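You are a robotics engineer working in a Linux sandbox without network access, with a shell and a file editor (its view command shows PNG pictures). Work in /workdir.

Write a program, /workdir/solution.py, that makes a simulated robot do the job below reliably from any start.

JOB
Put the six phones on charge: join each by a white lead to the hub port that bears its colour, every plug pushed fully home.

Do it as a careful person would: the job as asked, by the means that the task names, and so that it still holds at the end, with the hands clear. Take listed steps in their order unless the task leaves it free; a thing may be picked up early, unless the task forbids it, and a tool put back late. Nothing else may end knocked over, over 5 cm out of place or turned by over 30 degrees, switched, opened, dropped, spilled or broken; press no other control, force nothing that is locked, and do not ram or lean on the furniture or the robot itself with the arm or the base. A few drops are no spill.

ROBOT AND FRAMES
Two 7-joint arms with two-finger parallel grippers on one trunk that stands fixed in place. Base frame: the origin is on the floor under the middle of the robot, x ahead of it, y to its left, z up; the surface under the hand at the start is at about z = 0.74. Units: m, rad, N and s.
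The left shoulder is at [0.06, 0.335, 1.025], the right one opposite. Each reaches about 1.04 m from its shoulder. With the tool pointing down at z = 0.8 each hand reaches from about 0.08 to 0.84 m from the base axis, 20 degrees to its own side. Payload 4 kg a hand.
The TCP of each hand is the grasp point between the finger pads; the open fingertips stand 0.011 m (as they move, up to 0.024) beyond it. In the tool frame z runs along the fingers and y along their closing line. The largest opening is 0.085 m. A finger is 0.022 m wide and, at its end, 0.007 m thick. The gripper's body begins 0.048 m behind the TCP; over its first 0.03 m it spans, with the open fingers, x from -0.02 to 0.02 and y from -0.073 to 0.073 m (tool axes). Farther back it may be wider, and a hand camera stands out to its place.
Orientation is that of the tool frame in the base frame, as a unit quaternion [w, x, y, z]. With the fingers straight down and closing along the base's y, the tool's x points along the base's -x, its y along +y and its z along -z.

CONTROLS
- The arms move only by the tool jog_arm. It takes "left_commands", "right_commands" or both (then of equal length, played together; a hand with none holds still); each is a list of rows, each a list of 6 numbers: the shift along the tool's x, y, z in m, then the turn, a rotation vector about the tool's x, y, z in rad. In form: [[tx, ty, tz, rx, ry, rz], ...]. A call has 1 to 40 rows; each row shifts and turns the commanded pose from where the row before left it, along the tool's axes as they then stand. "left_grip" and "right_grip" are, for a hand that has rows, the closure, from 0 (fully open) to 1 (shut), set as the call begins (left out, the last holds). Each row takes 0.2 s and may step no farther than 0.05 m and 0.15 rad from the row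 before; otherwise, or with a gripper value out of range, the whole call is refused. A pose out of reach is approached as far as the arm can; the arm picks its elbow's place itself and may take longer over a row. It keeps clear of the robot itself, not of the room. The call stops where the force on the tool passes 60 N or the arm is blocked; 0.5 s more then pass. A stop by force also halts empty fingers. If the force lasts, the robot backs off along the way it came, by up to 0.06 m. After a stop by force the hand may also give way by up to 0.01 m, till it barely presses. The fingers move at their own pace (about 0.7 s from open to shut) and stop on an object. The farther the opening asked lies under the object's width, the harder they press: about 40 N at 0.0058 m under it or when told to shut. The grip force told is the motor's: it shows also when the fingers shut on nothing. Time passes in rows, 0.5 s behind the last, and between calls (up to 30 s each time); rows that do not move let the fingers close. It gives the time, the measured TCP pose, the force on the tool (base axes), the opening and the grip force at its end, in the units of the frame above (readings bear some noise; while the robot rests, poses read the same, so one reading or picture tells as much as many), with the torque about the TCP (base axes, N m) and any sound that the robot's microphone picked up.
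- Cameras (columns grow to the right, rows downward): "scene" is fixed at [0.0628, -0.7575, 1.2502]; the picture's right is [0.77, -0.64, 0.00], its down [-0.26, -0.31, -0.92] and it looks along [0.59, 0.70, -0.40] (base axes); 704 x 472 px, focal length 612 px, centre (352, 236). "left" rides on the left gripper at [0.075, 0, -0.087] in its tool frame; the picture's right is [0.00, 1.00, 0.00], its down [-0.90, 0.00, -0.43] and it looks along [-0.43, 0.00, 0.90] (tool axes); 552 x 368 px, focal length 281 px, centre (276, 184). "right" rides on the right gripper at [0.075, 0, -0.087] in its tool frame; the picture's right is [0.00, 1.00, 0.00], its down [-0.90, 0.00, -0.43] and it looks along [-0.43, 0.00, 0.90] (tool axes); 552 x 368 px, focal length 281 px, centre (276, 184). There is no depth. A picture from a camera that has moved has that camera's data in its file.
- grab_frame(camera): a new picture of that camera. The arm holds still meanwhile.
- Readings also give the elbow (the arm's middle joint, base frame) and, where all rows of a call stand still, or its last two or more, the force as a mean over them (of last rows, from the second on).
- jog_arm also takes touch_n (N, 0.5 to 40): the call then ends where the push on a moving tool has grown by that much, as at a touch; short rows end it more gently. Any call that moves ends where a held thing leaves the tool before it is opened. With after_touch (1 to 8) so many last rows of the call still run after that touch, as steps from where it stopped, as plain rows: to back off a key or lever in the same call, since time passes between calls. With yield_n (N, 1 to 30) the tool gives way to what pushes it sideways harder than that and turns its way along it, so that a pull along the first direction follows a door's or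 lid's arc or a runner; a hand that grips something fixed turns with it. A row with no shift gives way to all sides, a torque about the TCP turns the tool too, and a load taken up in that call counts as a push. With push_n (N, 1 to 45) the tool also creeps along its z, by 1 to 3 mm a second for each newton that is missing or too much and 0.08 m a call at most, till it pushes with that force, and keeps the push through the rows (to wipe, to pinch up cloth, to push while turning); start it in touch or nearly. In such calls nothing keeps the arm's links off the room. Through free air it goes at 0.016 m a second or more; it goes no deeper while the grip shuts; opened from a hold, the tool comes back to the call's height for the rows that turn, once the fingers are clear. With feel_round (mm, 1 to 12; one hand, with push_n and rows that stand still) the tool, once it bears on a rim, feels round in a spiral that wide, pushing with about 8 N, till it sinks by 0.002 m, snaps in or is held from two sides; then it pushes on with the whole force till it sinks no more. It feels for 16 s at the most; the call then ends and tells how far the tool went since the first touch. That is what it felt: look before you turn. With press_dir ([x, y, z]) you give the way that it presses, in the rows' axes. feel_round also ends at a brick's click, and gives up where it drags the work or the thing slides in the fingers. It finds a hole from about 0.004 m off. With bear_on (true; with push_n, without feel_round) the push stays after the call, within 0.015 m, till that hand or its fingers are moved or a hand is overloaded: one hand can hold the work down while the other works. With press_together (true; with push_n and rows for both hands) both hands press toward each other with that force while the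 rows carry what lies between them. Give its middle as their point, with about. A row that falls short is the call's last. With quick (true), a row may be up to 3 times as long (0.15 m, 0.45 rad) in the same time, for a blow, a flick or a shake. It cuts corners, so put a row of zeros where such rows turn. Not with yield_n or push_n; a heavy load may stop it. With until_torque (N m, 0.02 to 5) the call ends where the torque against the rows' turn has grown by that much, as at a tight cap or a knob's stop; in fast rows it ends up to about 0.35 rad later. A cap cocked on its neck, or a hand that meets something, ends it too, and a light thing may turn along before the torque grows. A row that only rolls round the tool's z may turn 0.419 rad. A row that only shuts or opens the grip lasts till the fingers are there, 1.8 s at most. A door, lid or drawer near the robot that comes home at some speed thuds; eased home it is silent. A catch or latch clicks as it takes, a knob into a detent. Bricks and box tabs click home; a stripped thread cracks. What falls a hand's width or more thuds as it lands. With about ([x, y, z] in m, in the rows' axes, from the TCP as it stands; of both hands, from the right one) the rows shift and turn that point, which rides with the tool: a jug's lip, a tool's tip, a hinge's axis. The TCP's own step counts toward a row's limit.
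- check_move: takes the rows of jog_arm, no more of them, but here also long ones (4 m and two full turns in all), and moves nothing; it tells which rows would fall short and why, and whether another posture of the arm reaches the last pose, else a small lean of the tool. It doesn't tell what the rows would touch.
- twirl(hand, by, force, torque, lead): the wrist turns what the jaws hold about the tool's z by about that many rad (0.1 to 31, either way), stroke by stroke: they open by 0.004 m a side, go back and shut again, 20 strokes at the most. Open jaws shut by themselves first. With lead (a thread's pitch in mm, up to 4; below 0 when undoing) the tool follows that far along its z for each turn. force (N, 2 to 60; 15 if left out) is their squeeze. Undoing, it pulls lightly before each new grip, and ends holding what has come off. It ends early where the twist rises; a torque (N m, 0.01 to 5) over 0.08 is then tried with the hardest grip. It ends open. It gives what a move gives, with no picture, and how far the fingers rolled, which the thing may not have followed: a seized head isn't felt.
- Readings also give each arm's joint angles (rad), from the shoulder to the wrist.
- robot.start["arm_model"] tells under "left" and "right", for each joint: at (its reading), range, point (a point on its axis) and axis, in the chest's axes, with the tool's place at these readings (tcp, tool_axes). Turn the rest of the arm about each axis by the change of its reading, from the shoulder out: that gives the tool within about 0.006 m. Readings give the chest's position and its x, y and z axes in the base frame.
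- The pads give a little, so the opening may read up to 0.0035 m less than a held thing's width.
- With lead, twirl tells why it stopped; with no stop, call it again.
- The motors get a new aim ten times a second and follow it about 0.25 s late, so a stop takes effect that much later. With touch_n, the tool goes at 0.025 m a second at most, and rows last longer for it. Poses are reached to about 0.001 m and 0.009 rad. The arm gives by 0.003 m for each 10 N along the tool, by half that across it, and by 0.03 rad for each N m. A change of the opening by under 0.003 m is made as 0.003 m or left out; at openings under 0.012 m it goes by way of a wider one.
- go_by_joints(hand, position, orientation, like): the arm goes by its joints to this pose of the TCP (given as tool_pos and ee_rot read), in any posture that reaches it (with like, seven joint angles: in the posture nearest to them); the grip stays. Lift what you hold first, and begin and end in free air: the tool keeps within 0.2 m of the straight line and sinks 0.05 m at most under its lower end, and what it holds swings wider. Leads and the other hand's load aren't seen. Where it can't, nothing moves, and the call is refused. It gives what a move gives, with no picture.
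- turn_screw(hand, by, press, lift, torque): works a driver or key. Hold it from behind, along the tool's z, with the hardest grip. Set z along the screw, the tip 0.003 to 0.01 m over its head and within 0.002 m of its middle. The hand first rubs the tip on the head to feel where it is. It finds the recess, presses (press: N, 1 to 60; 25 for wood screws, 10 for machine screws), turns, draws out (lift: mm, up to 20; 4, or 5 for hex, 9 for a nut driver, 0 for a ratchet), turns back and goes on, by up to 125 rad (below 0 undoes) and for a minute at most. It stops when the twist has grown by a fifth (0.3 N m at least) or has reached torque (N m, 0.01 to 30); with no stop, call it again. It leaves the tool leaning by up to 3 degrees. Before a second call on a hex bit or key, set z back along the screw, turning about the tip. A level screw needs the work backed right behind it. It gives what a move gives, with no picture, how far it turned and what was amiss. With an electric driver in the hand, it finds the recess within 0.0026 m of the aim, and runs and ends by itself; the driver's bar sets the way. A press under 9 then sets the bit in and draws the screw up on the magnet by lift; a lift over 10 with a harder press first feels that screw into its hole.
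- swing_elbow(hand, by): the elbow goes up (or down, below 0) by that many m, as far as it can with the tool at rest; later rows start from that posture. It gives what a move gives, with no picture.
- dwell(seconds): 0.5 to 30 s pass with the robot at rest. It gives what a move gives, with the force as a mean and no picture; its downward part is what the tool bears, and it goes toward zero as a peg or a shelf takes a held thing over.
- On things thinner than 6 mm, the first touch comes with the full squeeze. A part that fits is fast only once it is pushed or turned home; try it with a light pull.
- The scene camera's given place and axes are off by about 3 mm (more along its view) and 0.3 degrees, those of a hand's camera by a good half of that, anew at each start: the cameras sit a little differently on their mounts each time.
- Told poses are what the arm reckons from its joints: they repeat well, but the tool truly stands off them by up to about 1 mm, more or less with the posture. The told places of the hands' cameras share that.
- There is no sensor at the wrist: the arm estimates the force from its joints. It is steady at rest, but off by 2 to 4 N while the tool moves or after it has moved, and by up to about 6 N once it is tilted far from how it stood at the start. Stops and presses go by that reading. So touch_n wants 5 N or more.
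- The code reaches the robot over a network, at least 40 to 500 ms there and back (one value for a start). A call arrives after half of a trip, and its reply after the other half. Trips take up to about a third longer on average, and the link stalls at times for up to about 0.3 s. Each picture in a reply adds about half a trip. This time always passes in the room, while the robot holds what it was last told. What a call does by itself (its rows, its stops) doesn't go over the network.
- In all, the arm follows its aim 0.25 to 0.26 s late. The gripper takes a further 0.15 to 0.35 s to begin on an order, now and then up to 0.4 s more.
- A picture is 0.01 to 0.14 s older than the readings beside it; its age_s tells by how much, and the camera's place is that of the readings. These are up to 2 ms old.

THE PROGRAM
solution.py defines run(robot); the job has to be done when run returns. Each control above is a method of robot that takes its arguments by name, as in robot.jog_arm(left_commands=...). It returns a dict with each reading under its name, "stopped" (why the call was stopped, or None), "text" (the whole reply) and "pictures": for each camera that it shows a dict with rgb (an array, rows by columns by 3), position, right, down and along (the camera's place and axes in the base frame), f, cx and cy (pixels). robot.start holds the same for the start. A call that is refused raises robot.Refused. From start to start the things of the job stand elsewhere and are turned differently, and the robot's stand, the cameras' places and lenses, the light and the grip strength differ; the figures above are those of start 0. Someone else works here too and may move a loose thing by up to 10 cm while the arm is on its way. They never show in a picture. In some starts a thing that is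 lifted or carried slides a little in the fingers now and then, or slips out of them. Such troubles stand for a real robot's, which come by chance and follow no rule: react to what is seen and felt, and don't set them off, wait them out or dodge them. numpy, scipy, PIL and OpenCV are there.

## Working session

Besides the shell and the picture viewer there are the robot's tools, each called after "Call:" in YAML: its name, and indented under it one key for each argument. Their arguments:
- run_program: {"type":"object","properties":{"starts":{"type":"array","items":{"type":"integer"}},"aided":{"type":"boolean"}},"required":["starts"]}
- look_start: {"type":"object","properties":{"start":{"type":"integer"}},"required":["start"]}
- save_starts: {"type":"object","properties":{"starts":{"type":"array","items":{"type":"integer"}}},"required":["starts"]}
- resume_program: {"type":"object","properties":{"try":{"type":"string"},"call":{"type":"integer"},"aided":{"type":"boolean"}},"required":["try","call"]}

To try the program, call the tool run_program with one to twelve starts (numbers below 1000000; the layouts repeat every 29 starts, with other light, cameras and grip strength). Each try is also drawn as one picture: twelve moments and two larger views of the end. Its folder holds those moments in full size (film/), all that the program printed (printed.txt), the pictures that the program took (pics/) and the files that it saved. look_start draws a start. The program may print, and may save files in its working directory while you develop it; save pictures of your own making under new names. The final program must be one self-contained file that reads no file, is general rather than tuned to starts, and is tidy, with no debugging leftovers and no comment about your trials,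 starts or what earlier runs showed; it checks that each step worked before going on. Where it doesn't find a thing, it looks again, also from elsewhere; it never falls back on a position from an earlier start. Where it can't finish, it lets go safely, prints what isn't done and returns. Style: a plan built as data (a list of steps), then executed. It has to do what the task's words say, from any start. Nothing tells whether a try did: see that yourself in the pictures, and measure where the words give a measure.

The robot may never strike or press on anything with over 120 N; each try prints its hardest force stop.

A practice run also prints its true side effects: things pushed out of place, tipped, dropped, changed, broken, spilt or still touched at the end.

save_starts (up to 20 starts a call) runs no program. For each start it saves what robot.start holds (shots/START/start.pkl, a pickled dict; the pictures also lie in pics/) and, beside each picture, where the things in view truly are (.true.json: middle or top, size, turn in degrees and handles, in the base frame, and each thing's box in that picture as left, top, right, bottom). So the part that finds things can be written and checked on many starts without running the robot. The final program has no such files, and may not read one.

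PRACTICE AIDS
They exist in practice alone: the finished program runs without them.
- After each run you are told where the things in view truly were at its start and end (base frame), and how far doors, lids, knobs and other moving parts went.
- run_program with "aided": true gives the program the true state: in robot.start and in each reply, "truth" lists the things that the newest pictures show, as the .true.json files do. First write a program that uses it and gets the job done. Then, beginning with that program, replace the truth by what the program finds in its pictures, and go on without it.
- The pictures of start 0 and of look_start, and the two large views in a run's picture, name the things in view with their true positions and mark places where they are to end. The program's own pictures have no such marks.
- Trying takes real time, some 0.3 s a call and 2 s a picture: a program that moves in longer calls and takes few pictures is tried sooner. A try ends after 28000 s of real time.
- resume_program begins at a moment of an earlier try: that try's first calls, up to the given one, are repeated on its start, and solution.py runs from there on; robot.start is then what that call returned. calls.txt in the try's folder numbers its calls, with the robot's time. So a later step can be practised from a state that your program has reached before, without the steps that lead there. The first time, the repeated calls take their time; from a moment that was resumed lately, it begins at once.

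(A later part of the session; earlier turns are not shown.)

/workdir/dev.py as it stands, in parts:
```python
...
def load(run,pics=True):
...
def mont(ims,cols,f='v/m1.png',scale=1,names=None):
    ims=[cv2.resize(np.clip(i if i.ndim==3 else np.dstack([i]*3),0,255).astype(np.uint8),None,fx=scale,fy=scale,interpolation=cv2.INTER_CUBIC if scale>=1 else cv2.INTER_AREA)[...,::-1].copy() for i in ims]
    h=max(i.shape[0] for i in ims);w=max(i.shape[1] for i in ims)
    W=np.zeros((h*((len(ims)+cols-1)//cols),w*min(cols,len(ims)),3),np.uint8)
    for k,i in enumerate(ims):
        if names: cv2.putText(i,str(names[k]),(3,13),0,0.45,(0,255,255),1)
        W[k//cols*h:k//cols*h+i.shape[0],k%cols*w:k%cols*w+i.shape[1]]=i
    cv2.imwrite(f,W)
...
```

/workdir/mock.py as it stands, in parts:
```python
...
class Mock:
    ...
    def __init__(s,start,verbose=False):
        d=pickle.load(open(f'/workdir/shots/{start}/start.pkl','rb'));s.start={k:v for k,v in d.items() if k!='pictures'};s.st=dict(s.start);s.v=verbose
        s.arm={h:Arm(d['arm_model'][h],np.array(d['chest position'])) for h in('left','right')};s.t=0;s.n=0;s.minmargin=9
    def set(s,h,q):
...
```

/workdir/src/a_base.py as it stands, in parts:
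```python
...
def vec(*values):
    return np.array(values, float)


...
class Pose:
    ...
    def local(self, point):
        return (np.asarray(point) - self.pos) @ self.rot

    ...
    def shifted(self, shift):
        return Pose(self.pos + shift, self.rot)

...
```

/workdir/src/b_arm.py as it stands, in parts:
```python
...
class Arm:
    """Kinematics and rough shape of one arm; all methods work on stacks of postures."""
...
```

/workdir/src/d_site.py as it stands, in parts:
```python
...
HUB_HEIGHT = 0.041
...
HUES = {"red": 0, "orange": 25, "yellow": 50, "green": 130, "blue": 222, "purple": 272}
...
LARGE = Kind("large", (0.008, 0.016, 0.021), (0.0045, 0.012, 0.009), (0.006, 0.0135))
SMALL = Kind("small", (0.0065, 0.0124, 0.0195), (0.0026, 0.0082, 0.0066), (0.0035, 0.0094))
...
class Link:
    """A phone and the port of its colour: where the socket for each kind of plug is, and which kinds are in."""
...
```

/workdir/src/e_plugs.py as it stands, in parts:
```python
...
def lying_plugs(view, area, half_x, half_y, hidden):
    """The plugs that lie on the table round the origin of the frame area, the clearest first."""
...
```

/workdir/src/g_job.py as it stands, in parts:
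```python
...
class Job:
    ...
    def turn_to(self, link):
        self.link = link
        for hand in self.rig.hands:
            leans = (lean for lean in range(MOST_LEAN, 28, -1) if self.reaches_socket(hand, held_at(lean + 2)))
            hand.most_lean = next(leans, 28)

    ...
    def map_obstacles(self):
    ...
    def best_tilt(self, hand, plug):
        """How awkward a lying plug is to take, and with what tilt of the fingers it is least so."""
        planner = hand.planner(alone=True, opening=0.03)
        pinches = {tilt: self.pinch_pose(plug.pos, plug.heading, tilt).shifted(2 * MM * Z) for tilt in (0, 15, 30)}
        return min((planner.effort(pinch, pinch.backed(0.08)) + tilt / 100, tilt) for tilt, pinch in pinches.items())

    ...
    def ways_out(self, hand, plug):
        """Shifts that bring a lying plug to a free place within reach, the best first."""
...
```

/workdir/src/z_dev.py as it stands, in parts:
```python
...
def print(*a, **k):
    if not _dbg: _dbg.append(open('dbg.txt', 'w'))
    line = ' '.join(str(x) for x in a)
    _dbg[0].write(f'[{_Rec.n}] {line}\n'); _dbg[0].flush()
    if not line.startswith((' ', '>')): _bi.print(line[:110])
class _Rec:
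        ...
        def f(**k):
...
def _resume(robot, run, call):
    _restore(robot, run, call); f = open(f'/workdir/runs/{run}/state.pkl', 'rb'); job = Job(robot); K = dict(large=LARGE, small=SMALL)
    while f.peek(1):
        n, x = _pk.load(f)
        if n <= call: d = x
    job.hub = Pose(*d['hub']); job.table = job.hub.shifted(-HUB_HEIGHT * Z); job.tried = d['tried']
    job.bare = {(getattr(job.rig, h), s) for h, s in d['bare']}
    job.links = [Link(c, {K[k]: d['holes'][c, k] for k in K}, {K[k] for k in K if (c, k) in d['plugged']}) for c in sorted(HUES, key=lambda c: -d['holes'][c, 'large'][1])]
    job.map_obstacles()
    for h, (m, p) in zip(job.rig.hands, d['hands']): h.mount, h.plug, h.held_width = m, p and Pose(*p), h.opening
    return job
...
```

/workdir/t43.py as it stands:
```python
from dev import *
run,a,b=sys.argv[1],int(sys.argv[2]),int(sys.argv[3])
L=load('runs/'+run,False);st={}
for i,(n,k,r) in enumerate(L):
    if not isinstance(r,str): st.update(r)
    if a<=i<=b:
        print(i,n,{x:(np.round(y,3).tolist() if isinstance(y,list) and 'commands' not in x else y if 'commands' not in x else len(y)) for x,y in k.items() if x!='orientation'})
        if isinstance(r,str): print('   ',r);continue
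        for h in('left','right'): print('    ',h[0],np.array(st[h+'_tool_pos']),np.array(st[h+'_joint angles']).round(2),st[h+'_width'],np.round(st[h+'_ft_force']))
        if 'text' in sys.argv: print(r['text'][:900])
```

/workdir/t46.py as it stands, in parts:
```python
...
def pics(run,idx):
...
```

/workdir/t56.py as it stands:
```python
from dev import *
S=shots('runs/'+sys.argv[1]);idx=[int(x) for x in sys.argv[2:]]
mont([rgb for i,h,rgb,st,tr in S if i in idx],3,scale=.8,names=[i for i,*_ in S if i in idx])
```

```bash
cd /workdir && cat src/e_plugs.py
```

```text
# ---------------------------------------------------------------- plugs in pictures

ROUNDING = 0.85 * MM                    # of a plug's edges
SLEEVE_RADII = 2.8 * MM, 2.3 * MM       # of the sleeve behind its body


@dataclass
class Sighting:
    """A plug as seen: where the middle of its body is, and where it points."""
    view: View
    kind: Kind
    pos: np.ndarray
    heading: float
    score: float
    crowding: float


def relief(view):
    """For each pixel, by what share it is brighter than the table round it."""
    small = cv2.resize(view.grey, None, fx=0.25, fy=0.25, interpolation=cv2.INTER_AREA).astype(np.uint8)
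    floor = 0.85 * np.median(small[:small.shape[0] * 3 // 5])
    window = 2 * int(np.clip(3.0 / (view.eye[2] - TABLE_ABOUT), 7, 25)) + 1
    ground = cv2.resize(cv2.medianBlur(np.maximum(small, np.uint8(floor)), window), view.grey.shape[::-1])
    return (view.grey / (ground + 1.0) - 1).astype(np.float32)


def darkness(view):
    """1 on black things such as the hub's mains cable, 0 on the table and its shadows."""
    return np.clip((-0.3 - relief(view)) / 0.2, 0, 1)


def whiteness(view, hidden):
    """The same as the relief on white things; 0 on the table, on colours and on hidden blocks."""
    white = np.maximum(relief(view), 0) * (saturation(view.rgb) < 0.25)
    for block in hidden:
        corners = block.frame.point(list(itertools.product(*zip(block.low, block.high))))
        if ((corners - view.eye) @ view.axes[2]).min() > 0.01:
            cv2.fillConvexPoly(white, cv2.convexHull(view.project(corners).astype(np.int32)), 0)
    return white


def match_outline(view, white, frame, kind, reach):
    """How well a plug fits near the origin of a frame whose x is the way it points and whose y is its width.

    Gives the place of the body's middle, the score, and how much white lies right beside it."""
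    thick, wide, long = kind.body
    sight = (frame.pos - view.eye) @ frame.rot
    long, wide = vec(long, wide) + 0.25 * thick * np.abs(sight[:2] / sight[2])
    sheet = Sheet(frame, reach + 0.034, reach + 0.026, 0.7 * MM)
    flat = view.flatten(sheet, white)
    row, column = sheet.middle
    level = max(np.percentile(flat[row - 8:row + 9, column - 8:column + 9], 80), 0.25)
    flat = np.clip((flat / level - 0.2) / 0.5, 0, 1).astype(np.float32)

    def pair(size, x, y):
        return sheet.mean(flat, size, (x, y)) + sheet.mean(flat, size, (x, -y))

    neck = np.minimum(sheet.mean(flat, (0.008, 0.003), (-long / 2 - 0.005, 0)),
                      sheet.mean(flat, (0.008, 0.003), (-long / 2 - 0.014, 0)) + 0.2)
    flanks = pair((long, 0.003), 0, wide / 2 + 0.0018) / 2
    shoulders = pair((0.003, wide / 2 - 0.003), -long / 2 - 0.002, wide / 4 + 0.0025) / 2
    ahead = sheet.mean(flat, (0.006, 0.006), (long / 2 + kind.tip[2] + 0.004, 0))
    rim = pair((long - 0.001, 0.002), 0, wide / 2 - 0.0013) / 2
    ends = sum(sheet.mean(flat, (0.002, wide - 0.001), (x, 0)) for x in (long / 2 - 0.0013, 0.0013 - long / 2)) / 2
    score = (0.3 * sheet.mean(flat, (long, wide)) + 0.3 * rim + 0.2 * ends + 0.2 * neck
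             - 0.35 * flanks - 0.25 * shoulders - 0.15 * ahead)
    score = sheet.only_middle(score, reach)
    best = np.unravel_index(score.argmax(), sheet.shape)
    return sheet.point(*best), float(score[best]), float(pair((0.026, 0.011), 0, wide / 2 + 0.0075)[best])


def lying_plugs(view, area, half_x, half_y, hidden):
    """The plugs that lie on the table round the origin of the frame area, the clearest first."""
    white, dark = whiteness(view, hidden), darkness(view)
    sheet = Sheet(area.shifted(0.005 * Z), half_x, half_y, 1.5 * MM)
    flat = view.flatten(sheet, np.clip((white - 0.08) / 0.3, 0, 1))
    bulk = sheet.mean(flat, (0.0095, 0.0095))
    bulk = np.where(bulk > 0.8, bulk + sheet.mean(flat, (0.018, 0.018)), 0) * (sheet.mean(flat, (0.05, 0.05)) < 0.6)
    found = []
    for _ in range(40):
        if bulk.max() <= 0:
            break
        row, column = np.unravel_index(bulk.argmax(), bulk.shape)
        cv2.circle(bulk, (int(column), int(row)), 9, 0, -1)
        place = sheet.point(row, column)

        def attempt(kind, heading, reach):
            pos, score, crowding = match_outline(view, white, Pose(place, turn(Z, heading)), kind, reach)
            return Sighting(view, kind, pos, wrap(heading), score, crowding)

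        best = max((attempt(kind, heading, 0.008) for kind in (LARGE, SMALL) for heading in range(0, 360, 15)),
                   key=lambda plug: plug.score)
        place = best.pos
        best = max((attempt(kind, best.heading + more, 0.003) for kind in (LARGE, SMALL) for more in range(-10, 11, 2)),
                   key=lambda plug: plug.score)
        if best.score > 0.68:
            beside = Sheet(Pose(best.pos, turn(Z, best.heading)), 0.012, best.kind.body[1] / 2 + 0.013, MM)
            found.append(replace(best, crowding=best.crowding + 3 * float(view.flatten(beside, dark).mean())))
    found.sort(key=lambda plug: -plug.score)
    return [plug for k, plug in enumerate(found) if all(norm(plug.pos - other.pos) > 0.011 for other in found[:k])]


@functools.cache
def plug_edges(kind):
    """The edges of a plug's body and tip, cut into stretches: starts, ends, the normals of the two faces that
    meet there, how round they are, and the widths of those faces."""
    edges = []
    for size, length, rounding in ((kind.body, -kind.body[2], ROUNDING), (kind.tip, kind.tip[2], ROUNDING / 3)):
        half = vec(*size) / 2 - rounding
        for axis, a, b in itertools.product(range(3), (1, -1), (1, -1)):
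            way, one, two = np.roll(np.eye(3), -axis, 0)
            middle = length / 2 * Z + half * (a * one + b * two)
            pieces = stretches(middle - half * way, middle + half * way, int(np.ceil(size[axis] / 0.003)))
            edges += [(start, end, (a * one, b * two), rounding, (two @ size, one @ size))
                      for start, end in zip(*pieces) if length < 0 or start[2] > 0.002]
    return [np.array(part) for part in zip(*edges)]


def plug_outline(kind, eye):
    """The lines that a plug shows from a point, in its own frame: starts, ends, outward normals, and whether
    each is a border of the white part."""
    starts, ends, faces, rounding, widths = plug_edges(kind)
    middles = (starts + ends) / 2
    shown = (faces * unit(eye - middles)[:, None]).sum(2) * widths
    border, crease = shown.prod(1) < 0, (shown.min(1) > 1.5 * MM) & (middles[:, 2] < 0)
    normals = unit(np.cross(ends - starts, eye - middles))
    normals *= np.sign((normals * faces.sum(1)).sum(1, keepdims=True))
    bulge = rounding[:, None] * np.where(border[:, None], normals, unit(faces.sum(1)))
    across = unit(np.cross(Z, eye))
    by_sleeve = (faces[..., 2].min(1) < 0) & (np.abs(middles @ across) < 0.0035)
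    kept = (border | crease) & ~by_sleeve
    lines = list(zip(*(part[kept] for part in (starts + bulge, ends + bulge, normals, border & (middles[:, 2] < 0)))))
    for normal in (across, -across):
        sleeve = (radius * normal - (kind.body[2] + back) * Z for radius, back in zip(SLEEVE_RADII, (0.004, 0.01)))
        lines += [(start, end, normal, True) for start, end in zip(*stretches(*sleeve, 2))]
    return [np.array(part) for part in zip(*lines)]


def middle_of(plug, kind):
    return plug.point([0, 0, -kind.body[2] / 2])


def slide_outline(view, kind, plug, reach, count=1):
    """Slide a plug's outline over a picture by up to so many pixels; the best scores, and the poses there.

    Its two sides and the lines across it all have to show."""
    starts, ends, _, _ = plug_outline(kind, plug.local(view.eye))
    a, b = view.project(plug.point(starts)), view.project(plug.point(ends))
    ways = (b - a) @ [1j, -1]
    lengths, ways = np.abs(ways), ways ** 2 / np.abs(ways)
    parts = np.where(np.abs(ends - starts)[:, 2] < 1e-6, 2, starts @ np.cross(Z, plug.local(view.eye)) > 0)
    corner = np.floor(np.minimum(a, b).min(0)).astype(int)
    size = np.ceil(np.maximum(a, b).max(0)).astype(int) - corner + 1
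    templates = np.zeros((3, size[1], size[0], 2), np.float32)
    weights = np.column_stack([ways.real, ways.imag]) / np.bincount(parts, 4 * lengths)[parts, None]
    for share in (0.125, 0.375, 0.625, 0.875):
        columns, rows = np.round(a + share * (b - a) - corner).astype(int).T
        np.add.at(templates, (parts, rows, columns), weights)
    window = cv2.warpAffine(view.edge_ways, np.float32([[1, 0, reach - corner[0]], [0, 1, reach - corner[1]]]),
                            tuple(int(n) for n in size + 2 * reach), flags=cv2.INTER_NEAREST)
    scores = np.array([cv2.matchTemplate(window, template, cv2.TM_CCORR) for template in templates])
    scores = (scores.mean(0) + scores.min(0)) / 2
    if reach > 50:
        clutter = cv2.blur(np.linalg.norm(window, axis=2), (41, 41))
        scores -= 0.6 * clutter[size[1] // 2:, size[0] // 2:][:len(scores), :len(scores)]
    scale = (plug.pos - view.eye) @ view.axes[2] / view.lens[0, 0]
    found = []
    for _ in range(count):
        _, score, _, best = cv2.minMaxLoc(scores)
        cv2.circle(scores, best, 10, -1, -1)
        found.append((score, plug.shifted(scale * (vec(*best) - reach) @ view.axes[:2])))
    return found


def fit_plug(views, kind, guesses, freedom, trust, reaches=(3, 2, 1.5)):
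    """The pose of a plug whose outline fits all pictures, as it was in the last one, and the share that shows.

    Guesses are its poses in the pictures. Freedom tells by how many mm they may be off along the last camera's axes,
    and by how many degrees about the plug's. Trust tells how sure it is that the plug is brighter than its ground."""
    def moved(change, k):
        sway = change[6 + 3 * k:9 + 3 * k] if k < len(views) - 1 else 0
        rot = Rotation.from_rotvec(np.radians(change[3:6])).as_matrix()
        return (guesses[k] * Pose(middle - rot @ middle, rot)).shifted((change[:3] + sway) * MM @ views[-1].axes)

    def misses(change):
        return np.concatenate([weight * ((view.project(moved(change, k).point(points)) - pixels) * normals).sum(1)
                               for k, (view, (points, pixels, normals, weight)) in enumerate(zip(views, edges))])

    def costs(change):
        gaps = misses(change) * 4 / reach
        return np.concatenate([reach / 4 * np.sign(gaps) * np.sqrt(np.log1p(gaps ** 2)), 0.3 * change / spread])

    middle = vec(0, 0, -kind.body[2] / 2)
    spread = np.concatenate([freedom, np.full(3 * len(views) - 3, 0.7)])
    change = np.zeros(len(spread))
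    for reach in reaches:
        edges = []
        for k, view in enumerate(views):
            pose = moved(change, k)
            starts, ends, outward, white = plug_outline(kind, pose.local(view.eye))
            pixels, normals, steep = seek_edges(view, pose.point(starts), pose.point(ends),
                                                pose.point(starts - 2 * MM * outward), reach, trust * white)
            edges.append(((starts + ends) / 2, pixels, normals, np.clip((steep - 3) / 10, 0.01, 1)))
        change = least_squares(costs, change, max_nfev=12).x
    weights = np.concatenate([edge[3] for edge in edges])
    near = np.exp(-(misses(change) / weights / 0.8) ** 2)
    return moved(change, len(views) - 1), float((weights * near).mean())


def hanging_pose(kind, middle, heading, pitch, roll):
    rot = turn(Z, heading) @ turn(X, roll) @ underhand(0, pitch)
    return Pose(middle + kind.body[2] / 2 * rot[:, 2], rot)


def upright_spots(view, near, kind):
    """Where a picture seems to show the middle of a plug that hangs about straight, with scores."""
    heading, spots = bearing(near - view.eye), []
    for share, yaw, roll in itertools.product((0.85, 1, 1.18), range(-60, 91, 30), range(-20, 21, 10)):
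        guess = hanging_pose(kind, view.eye + share * (near - view.eye), heading + yaw, 0, roll)
        spots += [(score, middle_of(plug, kind)) for score, plug in slide_outline(view, kind, guess, 90, 5)]
    kept = []
    for score, place in sorted(spots, key=lambda spot: -spot[0]):
        if all(norm(view.project(place) - view.project(other)) > 6 for _, other in kept):
            kept.append((score, place))
    return kept[:25]


def bright_spots(view, near, kind):
    """Where a picture shows bright blobs of a plug's size near a place, with scores."""
    scale = (near - view.eye) @ view.axes[2] / view.lens[0, 0]
    middle = view.project(near).astype(int)
    smooth = cv2.GaussianBlur(view.grey, (0, 0), 0.35 * kind.body[1] / scale)
    xx, yy, xy = (cv2.Sobel(smooth, -1, *order) for order in ((2, 0), (0, 2), (1, 1)))
    bulge = -(xx + yy) / 2 - np.hypot((xx - yy) / 2, xy)
    peaks = np.argwhere((bulge == cv2.dilate(bulge, np.ones((11, 11)))) & (bulge > 0))
    peaks = sorted((peak for peak in peaks if norm(peak[::-1] - middle) < 120), key=lambda peak: -bulge[tuple(peak)])
    return [(0.5 * bulge[tuple(peak)] / bulge[tuple(peaks[0])],
             near + scale * (peak[::-1] - view.project(near)) @ view.axes[:2]) for peak in peaks[:12]]


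def paired_spots(views, near, kind, find_spots):
    """The likeliest places where spots of two pictures meet."""
    pairs = []
    for spots in itertools.product(*(find_spots(view, near, kind) for view in views)):
        scores, places = zip(*spots)
        place, miss = meeting_point(views, places)
        if miss < 0.004 and (np.abs(place - near) < (0.07, 0.09, 0.07)).all():
            pairs.append((sum(scores) - 30 * miss, place))
    places = []
    for _, place in sorted(pairs, key=lambda pair: -pair[0]):
        if all(norm(place - other) > 0.008 for other in places):
            places.append(place)
    return places[:3]


def best_fit(views, kind, guesses, reach, near):
    """The pose of a plug that is within so many pixels of one of these guesses, and the share of it that shows.

    The share counts for less where the plug is far from the place near."""
    matches = []
    for guess in guesses:
        scores, plugs = zip(*(slide_outline(view, kind, guess, reach)[0] for view in views))
        place, miss = meeting_point(views, [plug.pos for plug in plugs])
        matches.append((np.mean(scores) - 30 * miss, Pose(place, guess.rot)))
    fits = [fit_plug(views, kind, [guess] * len(views), [20] * 6, 0.6)
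            for _, guess in sorted(matches, key=lambda match: -match[0])[:8]]
    fits = [(plug, share - 3 * max(0, norm(plug.pos - near) - 0.05)) for plug, share in fits]
    return max(fits, key=lambda fit: fit[1], default=(None, 0))


def hanging_plug(views, near, kind):
    """The pose of a plug that hangs near a place, from two pictures, and the share of it that shows.

    Its x points back toward the last camera."""
    plug, share = None, 0
    for find_spots, tilt in ((upright_spots, 20), (bright_spots, 60)):
        if share < 0.78:
            tilts = [pair for pair in itertools.product(range(-tilt, tilt + 1, 20), range(-tilt, tilt + 1, 10))
                     if np.hypot(*pair) < 1.2 * tilt]
            guesses = [hanging_pose(kind, place, bearing(place - views[-1].eye) + yaw, *pair)
                       for place in paired_spots(views, near, kind, find_spots)
                       for yaw in range(-80, 81, 20) for pair in tilts]
            plug, share = max((plug, share), best_fit(views, kind, guesses, 11, near), key=lambda fit: fit[1])
    hanging_plug.share = share  # DEV
    if plug and plug.local(views[-1].eye)[0] < 0:
        plug = plug * Pose(np.zeros(3), turn(Z, 180))
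    return plug, share


def follow_plug(view, kind, last, reach):
    """The pose of a plug that may have shifted across the picture by so many pixels, and the share of it that shows."""
    guesses = [last] + [guess for _, guess in slide_outline(view, kind, last, reach, 2)]
    fits = [fit_plug([view], kind, [guess], (1, 1, 0.05, 0.1, 0.1, 0.1), 0.3, (2, 1.5)) for guess in guesses]
    return max(fits, key=lambda fit: fit[1] - 10 * norm(fit[0].pos - last.pos))


def follow_hanging(view, kind, last):
    """The same for a plug that hangs, and so keeps its height."""
    plug, share = follow_plug(view, kind, last, 24)
    sight = middle_of(plug, kind) - view.eye
    return plug.shifted(sight * (last.pos[2] - plug.pos[2]) / sight[2]), share


def refit_hanging(views, kind, last):
    """The same from all pictures of the plug, unless the last one shows that it has moved."""
    turns = [Rotation.from_rotvec(last.rot @ np.radians(change)).as_matrix()
             for change in itertools.product((0, -14, 14), repeat=3)]
    together = best_fit(views, kind, [last.turned(rot, middle_of(last, kind)) for rot in turns], 14, last.pos)
    alone = follow_hanging(views[-1], kind, last)
    return together if together[1] > 0.85 * alone[1] else alone
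```

```bash
cd /workdir && export OMP_NUM_THREADS=1 && python3 t43.py 029_start14 312 321 | cut -c1-200; sed -n 98,101p runs/029_start14/dbg.txt | cut -c1-400; ls runs/029_start14/film; python3 t56.py 029_start14 314 319 449
```

```text
312 jog_arm {'left_commands': 1, 'left_grip': 0.0}
     l [ 0.3741 -0.036   1.0291] [ 0.78  0.33 -0.57  1.78 -2.26 -1.1  -1.74] 0.0853 [ 0.  1. -2.]
     r [ 0.4223 -0.2983  1.0977] [ 1.86 -0.37  1.96  1.66 -0.26  1.42 -1.4 ] 0.0245 [ 1.  1. -3.]
313 go_by_joints {'hand': 'left', 'position': [0.567, 0.161, 1.053], 'like': [-0.098, 0.509, -0.779, 1.332, -2.655, -1.277, 2.452]}
     l [0.5665 0.1607 1.053 ] [-0.13  0.53 -0.84  1.33 -2.62 -1.29  2.42] 0.0853 [-1.  0. -0.]
     r [ 0.4223 -0.2982  1.0977] [ 1.86 -0.37  1.96  1.66 -0.26  1.42 -1.4 ] 0.0245 [ 0.  2. -2.]
314 grab_frame {'camera': 'left'}
     l [0.5665 0.1607 1.053 ] [-0.13  0.53 -0.84  1.33 -2.62 -1.29  2.42] 0.0853 [-1.  0. -0.]
     r [ 0.4223 -0.2982  1.0977] [ 1.86 -0.37  1.96  1.66 -0.26  1.42 -1.4 ] 0.0245 [ 0.  2. -2.]
315 go_by_joints {'hand': 'right', 'position': [0.422, -0.299, 1.098], 'like': [1.888, -0.348, 2.024, 1.66, -0.295, 1.429, -1.365]}
     l [0.5666 0.1606 1.053 ] [-0.13  0.53 -0.84  1.33 -2.62 -1.29  2.42] 0.0853 [-1.  0. -0.]
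     r [ 0.4223 -0.2983  1.0977] [ 1.86 -0.37  1.96  1.66 -0.26  1.42 -1.4 ] 0.0245 [ 0.  2. -2.]
316 jog_arm {'left_commands': 1, 'left_grip': 0.6705882352941177}
     l [0.5665 0.1606 1.0531] [-0.13  0.53 -0.84  1.33 -2.62 -1.29  2.42] 0.0275 [-1.  0. -0.]
     r [ 0.4223 -0.2983  1.0977] [ 1.86 -0.37  1.96  1.66 -0.26  1.42 -1.4 ] 0.0245 [-0.  2. -2.]
317 go_by_joints {'hand': 'left', 'position': [0.57, 0.153, 0.983], 'like': [0.024, 0.369, -0.537, 1.825, -2.442, -0.614, 2.3]}
     l [0.5697 0.1532 0.9829] [-0.02  0.38 -0.6   1.82 -2.4  -0.64  2.26] 0.0275 [ 0.  0. -1.]
     r [ 0.4223 -0.2983  1.0977] [ 1.86 -0.37  1.96  1.66 -0.26  1.42 -1.4 ] 0.0245 [-0.  2. -2.]
318 go_by_joints {'hand': 'left', 'position': [0.573, 0.146, 0.913], 'like': [0.95, 0.535, 0.792, 1.886, -0.685, 0.49, 0.536]}
     l [0.5735 0.1462 0.9125] [ 0.92  0.52  0.75  1.88 -0.64  0.48  0.5 ] 0.0275 [-1.  0. -1.]
     r [ 0.4223 -0.2982  1.0977] [ 1.86 -0.37  1.96  1.66 -0.26  1.42 -1.4 ] 0.0245 [ 0.  1. -2.]
319 go_by_joints {'hand': 'left', 'position': [0.576, 0.139, 0.842], 'like': [0.516, 0.772, 0.292, 1.414, -0.242, 0.991, 0.284]}
     l [0.5765 0.1386 0.8425] [ 0.52  0.77  0.29  1.41 -0.24  1.    0.28] 0.0275 [ 1. -0. -0.]
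     r [ 0.4223 -0.2983  1.0977] [ 1.86 -0.37  1.96  1.66 -0.26  1.42 -1.4 ] 0.0245 [ 0.  1. -2.]
320 grab_frame {'camera': 'left'}
     l [0.5765 0.1386 0.8425] [ 0.52  0.77  0.29  1.41 -0.24  1.    0.28] 0.0275 [ 1. -0. -0.]
     r [ 0.4223 -0.2983  1.0977] [ 1.86 -0.37  1.96  1.66 -0.26  1.42 -1.4 ] 0.0245 [ 0.  1. -2.]
321 jog_arm {'left_commands': 3}
     l [0.5761 0.1393 0.791 ] [ 0.51  0.84  0.27  1.46 -0.27  0.88  0.27] 0.0275 [ 0. -0. -0.]
     r [ 0.4223 -0.2982  1.0978] [ 1.86 -0.37  1.96  1.66 -0.26  1.42 -1.4 ] 0.0245 [ 0.  1. -2.]
[310] > port 3: pick a lead up 744.1
[314]   plugs left (0.2, 0.26) l[0.156 0.238] -26 0.93 0.00 c0.78; s[0.12  0.217] -13 0.92 0.00 c3.53; s[0.156 0.053] -105 0.70 1.40 c14.68;
[318]    heard pop go_by_joints 775.9
[323]    pinch left large 0 1.5
00_0s.png
01_70s.png
02_110s.png
03_200s.png
04_323s.png
05_496s.png
06_688s.png
07_943s.png
08_1175s.png
09_1462s.png
10_1710s.png
11_2064s.png
```

```bash
cd /workdir && export OMP_NUM_THREADS=1 && cat t46.py; sed -n 1,200p dev.py | head -60; python3 - <<'EOF'
from t46 import *
idx=[309,314,320,446,448,450]
L=load('runs/029_start14',False)
print([i for i,(n,k,r) in enumerate(L) if n=='grab_frame' and 300<i<465])
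EOF
```

```text
from dev import *
def pics(run,idx):
    f=open('runs/'+run+'/log.pkl','rb');st={};out={};m={};i=0
    while i<=max(idx):
        n,k,r=pickle.load(f)
        if not isinstance(r,str):
            st.update(r)
            if n=='grab_frame':
                h=k['camera']
                if i in idx or (h not in m and st[h+'_width']>.084):
                    p=r['pictures'][h];p['rgb']=cv2.imdecode(p['rgb'],1);T=toolpose(st,h)
                    if h not in m: m[h]=find_mount(p,T)
                    out[i]=View(p,T.point(m[h]))
        i+=1
    return [out[i] for i in idx]
def overlooks(run):
    import re
    return [int(re.match(r'\[(\d+)\]',l)[1]) for l in open('runs/'+run+'/dbg.txt') if ' plugs right (0.2' in l]
if __name__=='__main__':
    ims=[pics('026_start29',[895])[0].rgb]
    for s in (13,41,15,18,34):
        r=f'026_start{s}';ims.append(pics(r,overlooks(r)[:1])[0].rgb)
    mont(ims,3,scale=.8)
import glob,pickle,time,sys,json
exec(''.join(open(f).read() for f in sorted(glob.glob('/workdir/src/[a-y]_*.py'))))
np.set_printoptions(precision=4,suppress=True,linewidth=170)
def load(run,pics=True):
    out=[];f=open(run+'/log.pkl','rb')
    while True:
        try: out.append(pickle.load(f))
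        except EOFError: return out
        r=out[-1][2]
        if pics and not isinstance(r,str):
            for p in (r.get('pictures') or {}).values():
                if p['rgb'].ndim<3: p['rgb']=cv2.imdecode(p['rgb'],1)
def toolpose(d,h):
    q=d[h+'_ee_rot'];return Pose(np.array(d[h+'_tool_pos']),Rotation.from_quat([*q[1:],q[0]]).as_matrix())
def views(run):
    "all pictures of a run: (call number, hand, View, readings, truth)"
    L=load(run);st=dict(L[0][2]);out=[];mount={}
    for i,(n,k,r) in enumerate(L):
        if isinstance(r,str): continue
        st.update(r)
        if n=='grab_frame' and k['camera']!='scene':
            h=k['camera'];T=toolpose(st,h);shot=r['pictures'][h]
            if mount.get(h) is None and st[h+'_width']>.084: mount[h]=find_mount(shot,T)
            m=mount.get(h)
            out.append((i,h,View(shot,T.point(CAMERA if m is None else m)),dict(st),r.get('truth')))
    return out
def mont(ims,cols,f='v/m1.png',scale=1,names=None):
    ims=[cv2.resize(np.clip(i if i.ndim==3 else np.dstack([i]*3),0,255).astype(np.uint8),None,fx=scale,fy=scale,interpolation=cv2.INTER_CUBIC if scale>=1 else cv2.INTER_AREA)[...,::-1].copy() for i in ims]
    h=max(i.shape[0] for i in ims);w=max(i.shape[1] for i in ims)
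    W=np.zeros((h*((len(ims)+cols-1)//cols),w*min(cols,len(ims)),3),np.uint8)
    for k,i in enumerate(ims):
        if names: cv2.putText(i,str(names[k]),(3,13),0,0.45,(0,255,255),1)
        W[k//cols*h:k//cols*h+i.shape[0],k%cols*w:k%cols*w+i.shape[1]]=i
    cv2.imwrite(f,W)
def shots(run):
    "pictures of a resumed run: (call, hand, rgb, readings, truth)"
    L=load(run);st=dict(L[0][2]);out=[]
    for i,(n,k,r) in enumerate(L):
        if isinstance(r,str): continue
        st.update(r)
        if n=='grab_frame': out.append((i,k['camera'],r['pictures'][k['camera']]['rgb'],dict(st),r.get('truth')))
    return out
def draw(view,kind,pose,half=45,scale=3,tip=True):
    c=view.project(pose.point([0,0,-.011])).round().astype(int)
    M=np.float32([[scale,0,-(c[0]-half)*scale],[0,scale,-(c[1]-half)*scale]])
    im=cv2.warpAffine(np.clip(view.rgb,0,255).astype(np.uint8),M,(2*half*scale,)*2,flags=cv2.INTER_CUBIC)
    a,b,n,_=plug_outline(kind,pose.local(view.eye));P=(a+b)/2
    t,w,l=kind.tip
    for p in view.project(pose.point(P))@M[:,:2].T+M[:,2]: cv2.circle(im,tuple((p*16).astype(int)),16,(255,0,0),-1,cv2.LINE_AA,4)
    for p in view.project(pose.point([[t/2,w/2,l],[t/2,-w/2,l]]))@M[:,:2].T+M[:,2]: cv2.circle(im,tuple((p*16).astype(int)),16,(0,255,0),-1,cv2.LINE_AA,4)
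    return im
def angles(p):
    "yaw of the wide axis, pitch, roll"
    d=p.rot.T@-Z
    return np.round([bearing(-p.rot[:,0]),np.degrees(np.arcsin(d[0])),np.degrees(np.arcsin(d[1]))],1)
[309, 314, 320, 341, 344, 346, 348, 350, 369, 372, 374, 376, 378, 394, 396, 401, 412, 425, 427, 432, 443, 447, 449, 451]
```

```bash
cd /workdir && export OMP_NUM_THREADS=1 && python3 - <<'EOF'
from t46 import *
idx=[309,314,320,447,449,451]
mont([v.rgb for v in pics('029_start14',idx)],3,scale=1,names=idx)
EOF
```

```text
(no output)
```

View /workdir/v/m1.png

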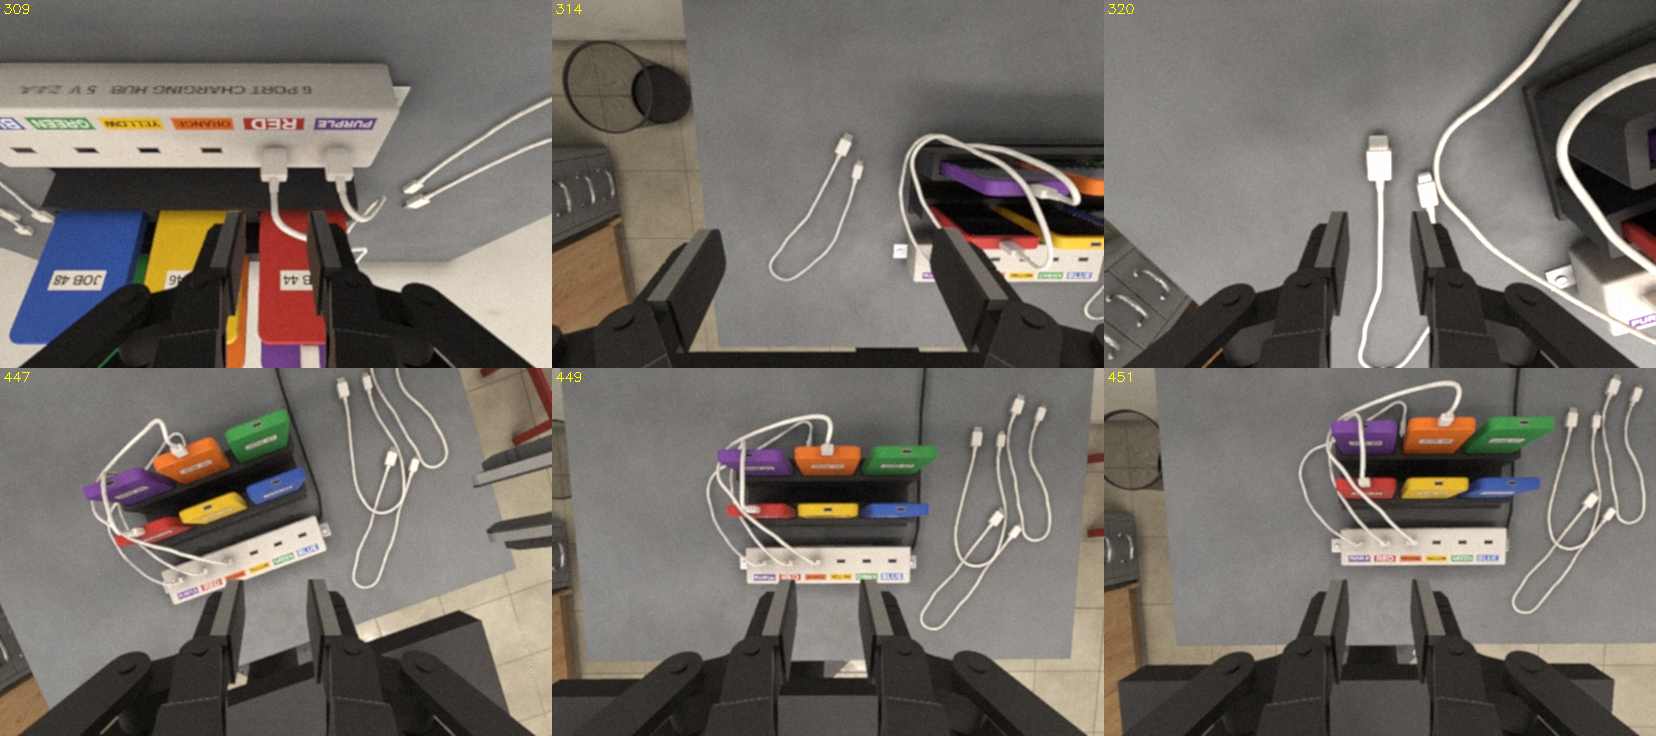

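```bash
cd /workdir && export OMP_NUM_THREADS=1 && grep -H "taut\|heard pop\|heard thud\|again\|unseen\|STUCK\|STOPPED\|OFF" runs/029*/dbg.txt | cut -c10-130 | grep -v start34; python3 - <<'EOF'
from t46 import *
L=load('runs/029_start29',False)
g=[i for i,(n,k,r) in enumerate(L) if n=='grab_frame' and 850<i<1040];print(g)
idx=[854]+[i for i in g if i in(861,862,863,893,894,895,928,929,930,961,962,963,995,996)]
mont([v.rgb for v in pics('029_start29',idx)][:6],3,scale=1,names=idx)
EOF
```

```text
start14/dbg.txt:[90]    OFF right [ 0.49 -0.02  0.48  0.01  0.01 -0.   -0.01]
start14/dbg.txt:[217]    again 0.5
start14/dbg.txt:[318]    heard pop go_by_joints 775.9
start14/dbg.txt:[462]    heard pop jog_arm 1095.7
start21/dbg.txt:[52]    STOPPED go_by_joints stopped (right hand): the held thing left the tool; the commanded pose is no
start21/dbg.txt:[463]    OFF left [-0.51  0.01 -0.5  -0.01  0.02  0.01 -0.01]
start22/dbg.txt:[38]    STOPPED go_by_joints stopped (left hand): the held thing left the tool; the commanded pose is now
start22/dbg.txt:[38]    heard thud go_by_joints 74.9
start22/dbg.txt:[320]    OFF left [-0.44  0.01 -0.43 -0.01 -0.04  0.01  0.04]
start22/dbg.txt:[405]    again 0.61
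start22/dbg.txt:[454]    STOPPED go_by_joints stopped (left hand): the held thing left the tool; the commanded pose is no
start22/dbg.txt:[477]    OFF right [ 0.48 -0.01  0.47  0.01  0.01 -0.   -0.01]
start22/dbg.txt:[764]    again 0.54
start24/dbg.txt:[82]    again 0.42
start24/dbg.txt:[134]    OFF left [-0.42  0.01 -0.42 -0.01  0.04 -0.   -0.03]
start24/dbg.txt:[557]    OFF right [ 0.43 -0.01  0.42  0.01  0.    0.01 -0.  ]
start24/dbg.txt:[903]    again 0.47
start26/dbg.txt:[494]    again 0.63
start26/dbg.txt:[512]    again 0.57
start26/dbg.txt:[518]    again 0.55
start26/dbg.txt:[518]    unseen 0.55 (array([ 64., -56., -51.]), -122.0, 14)
start26/dbg.txt:[530]    again 0.6
start26/dbg.txt:[536]    again 0.59
start26/dbg.txt:[536]    unseen 0.59 (array([ 64., -56., -51.]), -122.0, 14)
start26/dbg.txt:[545]    again 0.59
start26/dbg.txt:[551]    again 0.6
start26/dbg.txt:[551]    unseen 0.6 (array([ 64., -56., -51.]), -122.0, 14)
start26/dbg.txt:[564]    again 0.48
start26/dbg.txt:[570]    again 0.47
start26/dbg.txt:[570]    unseen 0.47 None
start26/dbg.txt:[584]    again 0.48
start26/dbg.txt:[590]    again 0.46
start26/dbg.txt:[590]    unseen 0.46 None
start26/dbg.txt:[599]    again 0.47
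start26/dbg.txt:[605]    again 0.46
start26/dbg.txt:[605]    unseen 0.46 None
start26/dbg.txt:[612]    again 0.5
start26/dbg.txt:[618]    again 0.46
start26/dbg.txt:[618]    unseen 0.46 None
start28/dbg.txt:[708]    again 0.62
start28/dbg.txt:[865]    again 0.59
start32/dbg.txt:[69]    again 0.53
start32/dbg.txt:[805]    STOPPED go_by_joints stopped (right hand): the held thing left the tool; the commanded pose is n
start32/dbg.txt:[805]    heard thud go_by_joints 1663.7
start32/dbg.txt:[825]    again 0.63
[854, 858, 862, 871, 875, 879, 883, 887, 891, 895, 904, 908, 912, 916, 920, 924, 930, 939, 943, 947, 951, 955, 959, 963, 972, 976, 980, 984, 988, 992, 996, 1007, 1011, 1015, 1019, 1023, 1027, 1031]
```

View /workdir/v/m1.png

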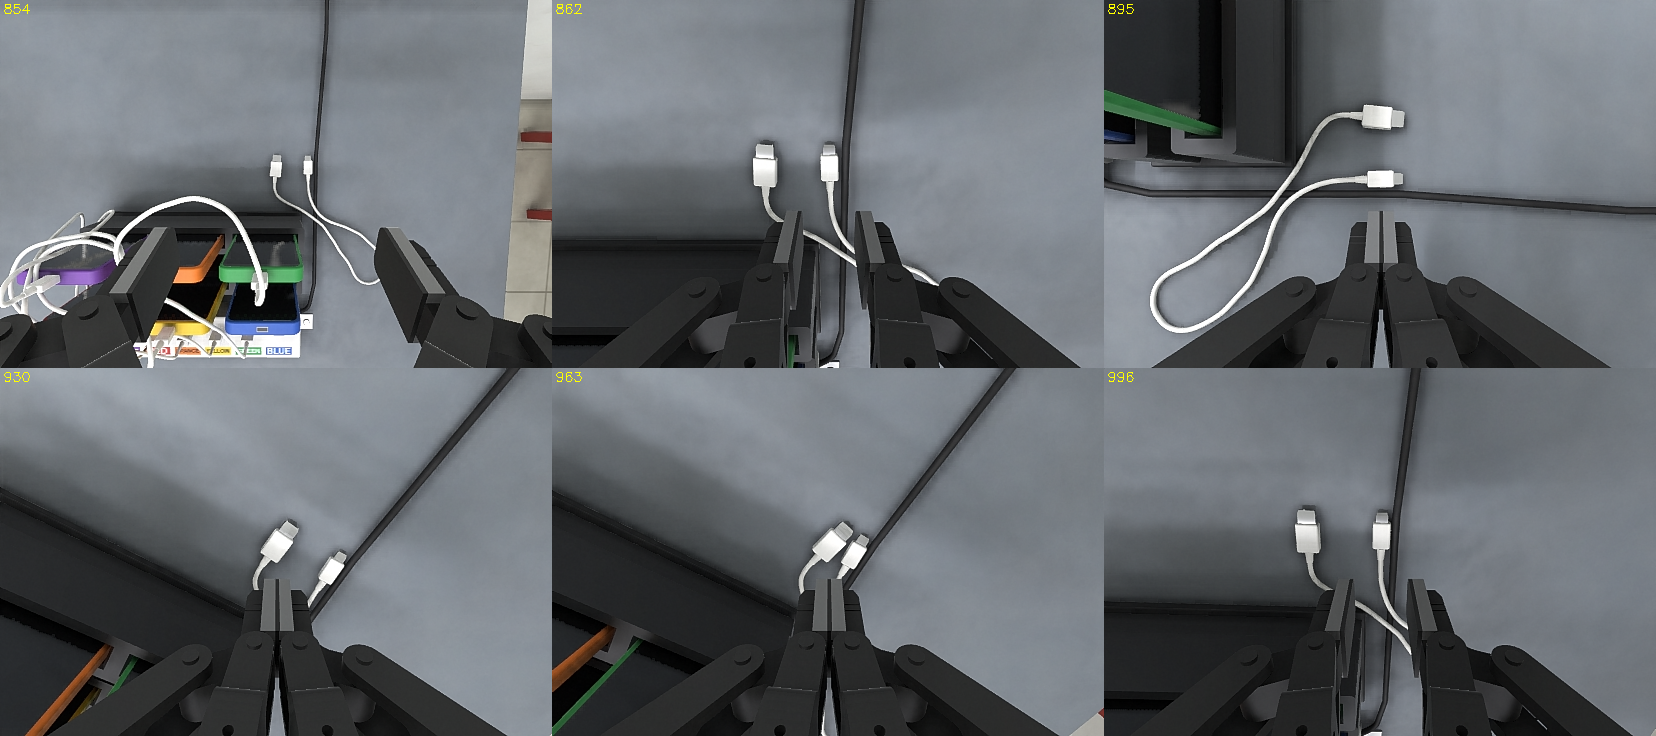

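```bash
cd /workdir && export OMP_NUM_THREADS=1 && cat > t58.py <<'EOF'
from mock import *
from t46 import pics
import dev
def job_at(run,call):
    L=load('runs/'+run,False);st={}
    for n,k,r in L[:call+1]:
        if not isinstance(r,str): st.update(r)
    r=Mock(0);r.start={k:v for k,v in st.items() if k!='pictures'};r.st=dict(r.start)
    r.arm={h:Arm(st['arm_model'][h],np.array(st['chest position'])) for h in('left','right')}
    job=Job(r);K=dict(large=LARGE,small=SMALL);f=open(f'runs/{run}/state.pkl','rb')
    while f.peek(1):
        n,x=pickle.load(f)
        if n<=call: d=x
    job.hub=Pose(*d['hub']);job.table=job.hub.shifted(-HUB_HEIGHT*Z);job.tried=d['tried']
    job.links=[Link(c,{K[k]:d['holes'][c,k] for k in K},{K[k] for k in K if (c,k) in d['plugged']}) for c in sorted(HUES,key=lambda c:-d['holes'][c,'large'][1])]
    job.map_obstacles()
    for h,(m,p) in zip(job.rig.hands,d['hands']): h.mount,h.plug,h.held_width=m,p and Pose(*p),h.opening
    job.turn_to(next((l for l in job.links if len(l.plugged)<2),job.links[-1]))
    return job
if __name__=='__main__':
    j=job_at('029_start29',891);v=pics('029_start29',[887])[0];R=j.rig.right
    P=lying_plugs(v,j.table.shifted(vec(.22,-.1,0)),.1,.1,j.not_leads)
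    for p in P:
        print(p.kind.name,j.table.local(p.pos),j.best_tilt(R,p),[w[:2].round(2).tolist() for w in j.ways_out(R,p)])
    p=[p for p in P if p.kind is SMALL][0]
    for dx in (-.08,-.04,-.02,0,.02,.04,.08):
        print(dx,[round(j.best_tilt(R,replace(p,pos=p.pos+vec(dx,dy,0)))[0],1) for dy in (-.08,-.04,-.02,0,.02,.04,.08)])
EOF
python3 t58.py | sed 's/np.float64//g'; grep -v "push \|  far \| near \| held " runs/029_start34/dbg.txt | awk -F'[][]' '$2>=800' | cut -c1-250 | head -64
```

```text
large [ 0.2253 -0.0991  0.005 ] ((inf), 0) [[0.08, 0.0], [0.06, 0.06], [-0.0, -0.12], [0.06, -0.06], [-0.0, -0.04], [0.08, -0.08], [-0.0, -0.08]]
small [ 0.2276 -0.1449  0.005 ] ((1.9352341581935555), 0) [[0.06, 0.06], [0.08, 0.08], [0.08, 0.0], [0.04, 0.0], [-0.0, -0.08], [-0.0, -0.12], [0.08, -0.08], [0.06, -0.06], [-0.0, -0.04], [0.0, 0.04], [-0.06, -0.06], [-0.08, -0.08], [0.03, -0.03], [-0.03, -0.03]]
-0.08 [(0.7), (inf), (inf), (inf), (inf), (inf), (inf)]
-0.04 [(0.7), (inf), (inf), (inf), (inf), (inf), (inf)]
-0.02 [(0.7), (1.4), (1.8), (2.6), (inf), (inf), (inf)]
0 [(0.6), (1.4), (1.5), (1.9), (2.4), (3.1), (inf)]
0.02 [(0.6), (0.7), (1.2), (2.3), (inf), (inf), (inf)]
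0.04 [(0.6), (0.6), (0.6), (1.0), (1.8), (inf), (inf)]
0.08 [(0.7), (0.7), (0.9), (1.3), (1.4), (1.5), (1.9)]
[805] > port 6: turn to it 1537.3
[805] > port 6: pick a lead up 1537.3
[811]   plugs right (0.2, 0.26)
[815]   plugs right (0.3, 0.1) s[0.219 0.099] 13 0.84 0.28 c9.13; s[0.23  0.058] 13 0.80 0.16 c10.43;
[819]   plugs right (0, 0.24) s[-0.173 -0.454] -169 0.73 0.30 c5.92;
[823]   plugs left (0.2, 0.26) l[0.218 0.098] 11 0.91 0.17 c5.02; s[0.228 0.058] 11 0.81 0.10 c4.76;
[827]   plugs left (0.3, 0.1) l[0.218 0.099] 11 0.94 0.19 c5.09; s[0.228 0.058] 11 0.90 0.17 c4.96;
[831]   plugs left (0, 0.24)
[839]    pinch left small 0 -0.1
[842] port 6: pick a lead up: the left arm has no safe way to [0.521 0.241 0.9  ]
[842] > port 6: take its other plug 1606.1
[843] port 6: take its other plug: the left arm has no safe way to [0.521 0.241 0.9  ]
[843] > port 6: take its other plug 1611.7
[844] port 6: take its other plug: the left arm has no safe way to [0.521 0.241 0.9  ]
[844] > port 6: take its other plug 1617.3
[864]    again 0.61
[870]    again 0.56
[870]    unseen 0.56 None
[880]    again 0.53
[886]    again 0.57
[886]    unseen 0.57 None
[893]    again 0.57
[899]    again 0.54
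[899]    unseen 0.54 None
[906]    again 0.56
[912]    again 0.56
[912]    unseen 0.56 None
[913] port 6: take its other plug: the plug was not seen to hang handily
[913] > port 6: take its other plug 1803.3
[925]    again 0.44
[931]    again 0.5
[931]    unseen 0.5 None
[946]    again 0.45
[952]    again 0.58
[952]    unseen 0.58 None
[959]    again 0.49
[965]    again 0.37
[965]    unseen 0.37 None
[972]    again 0.49
[978]    again 0.4
[978]    unseen 0.4 None
[979] port 6: take its other plug: the plug was not seen to hang handily
[979] > port 6: take its other plug 1990.9
[997]    again 0.39
[1003]    again 0.48
[1003]    unseen 0.48 None
[1012]    again 0.39
[1018]    again 0.5
[1018]    unseen 0.5 None
[1025]    again 0.38
[1031]    again 0.44
[1031]    unseen 0.44 None
[1038]    again 0.37
[1044]    again 0.52
[1044]    unseen 0.52 None
[1045] port 6: take its other plug: the plug was not seen to hang handily
[1045] > port 6: take its other plug 2232.7
[1067]    again 0.65
[1073]    again 0.59
[1073]    unseen 0.59 None
[1087]    again 0.61
[1093]    hang right [64. -6. -4.] ypr [  2. -41.   0.]
[1093]    presenting anew 2 10 [ 0.064 -0.006 -0.004]
[1100]    again 0.63
```

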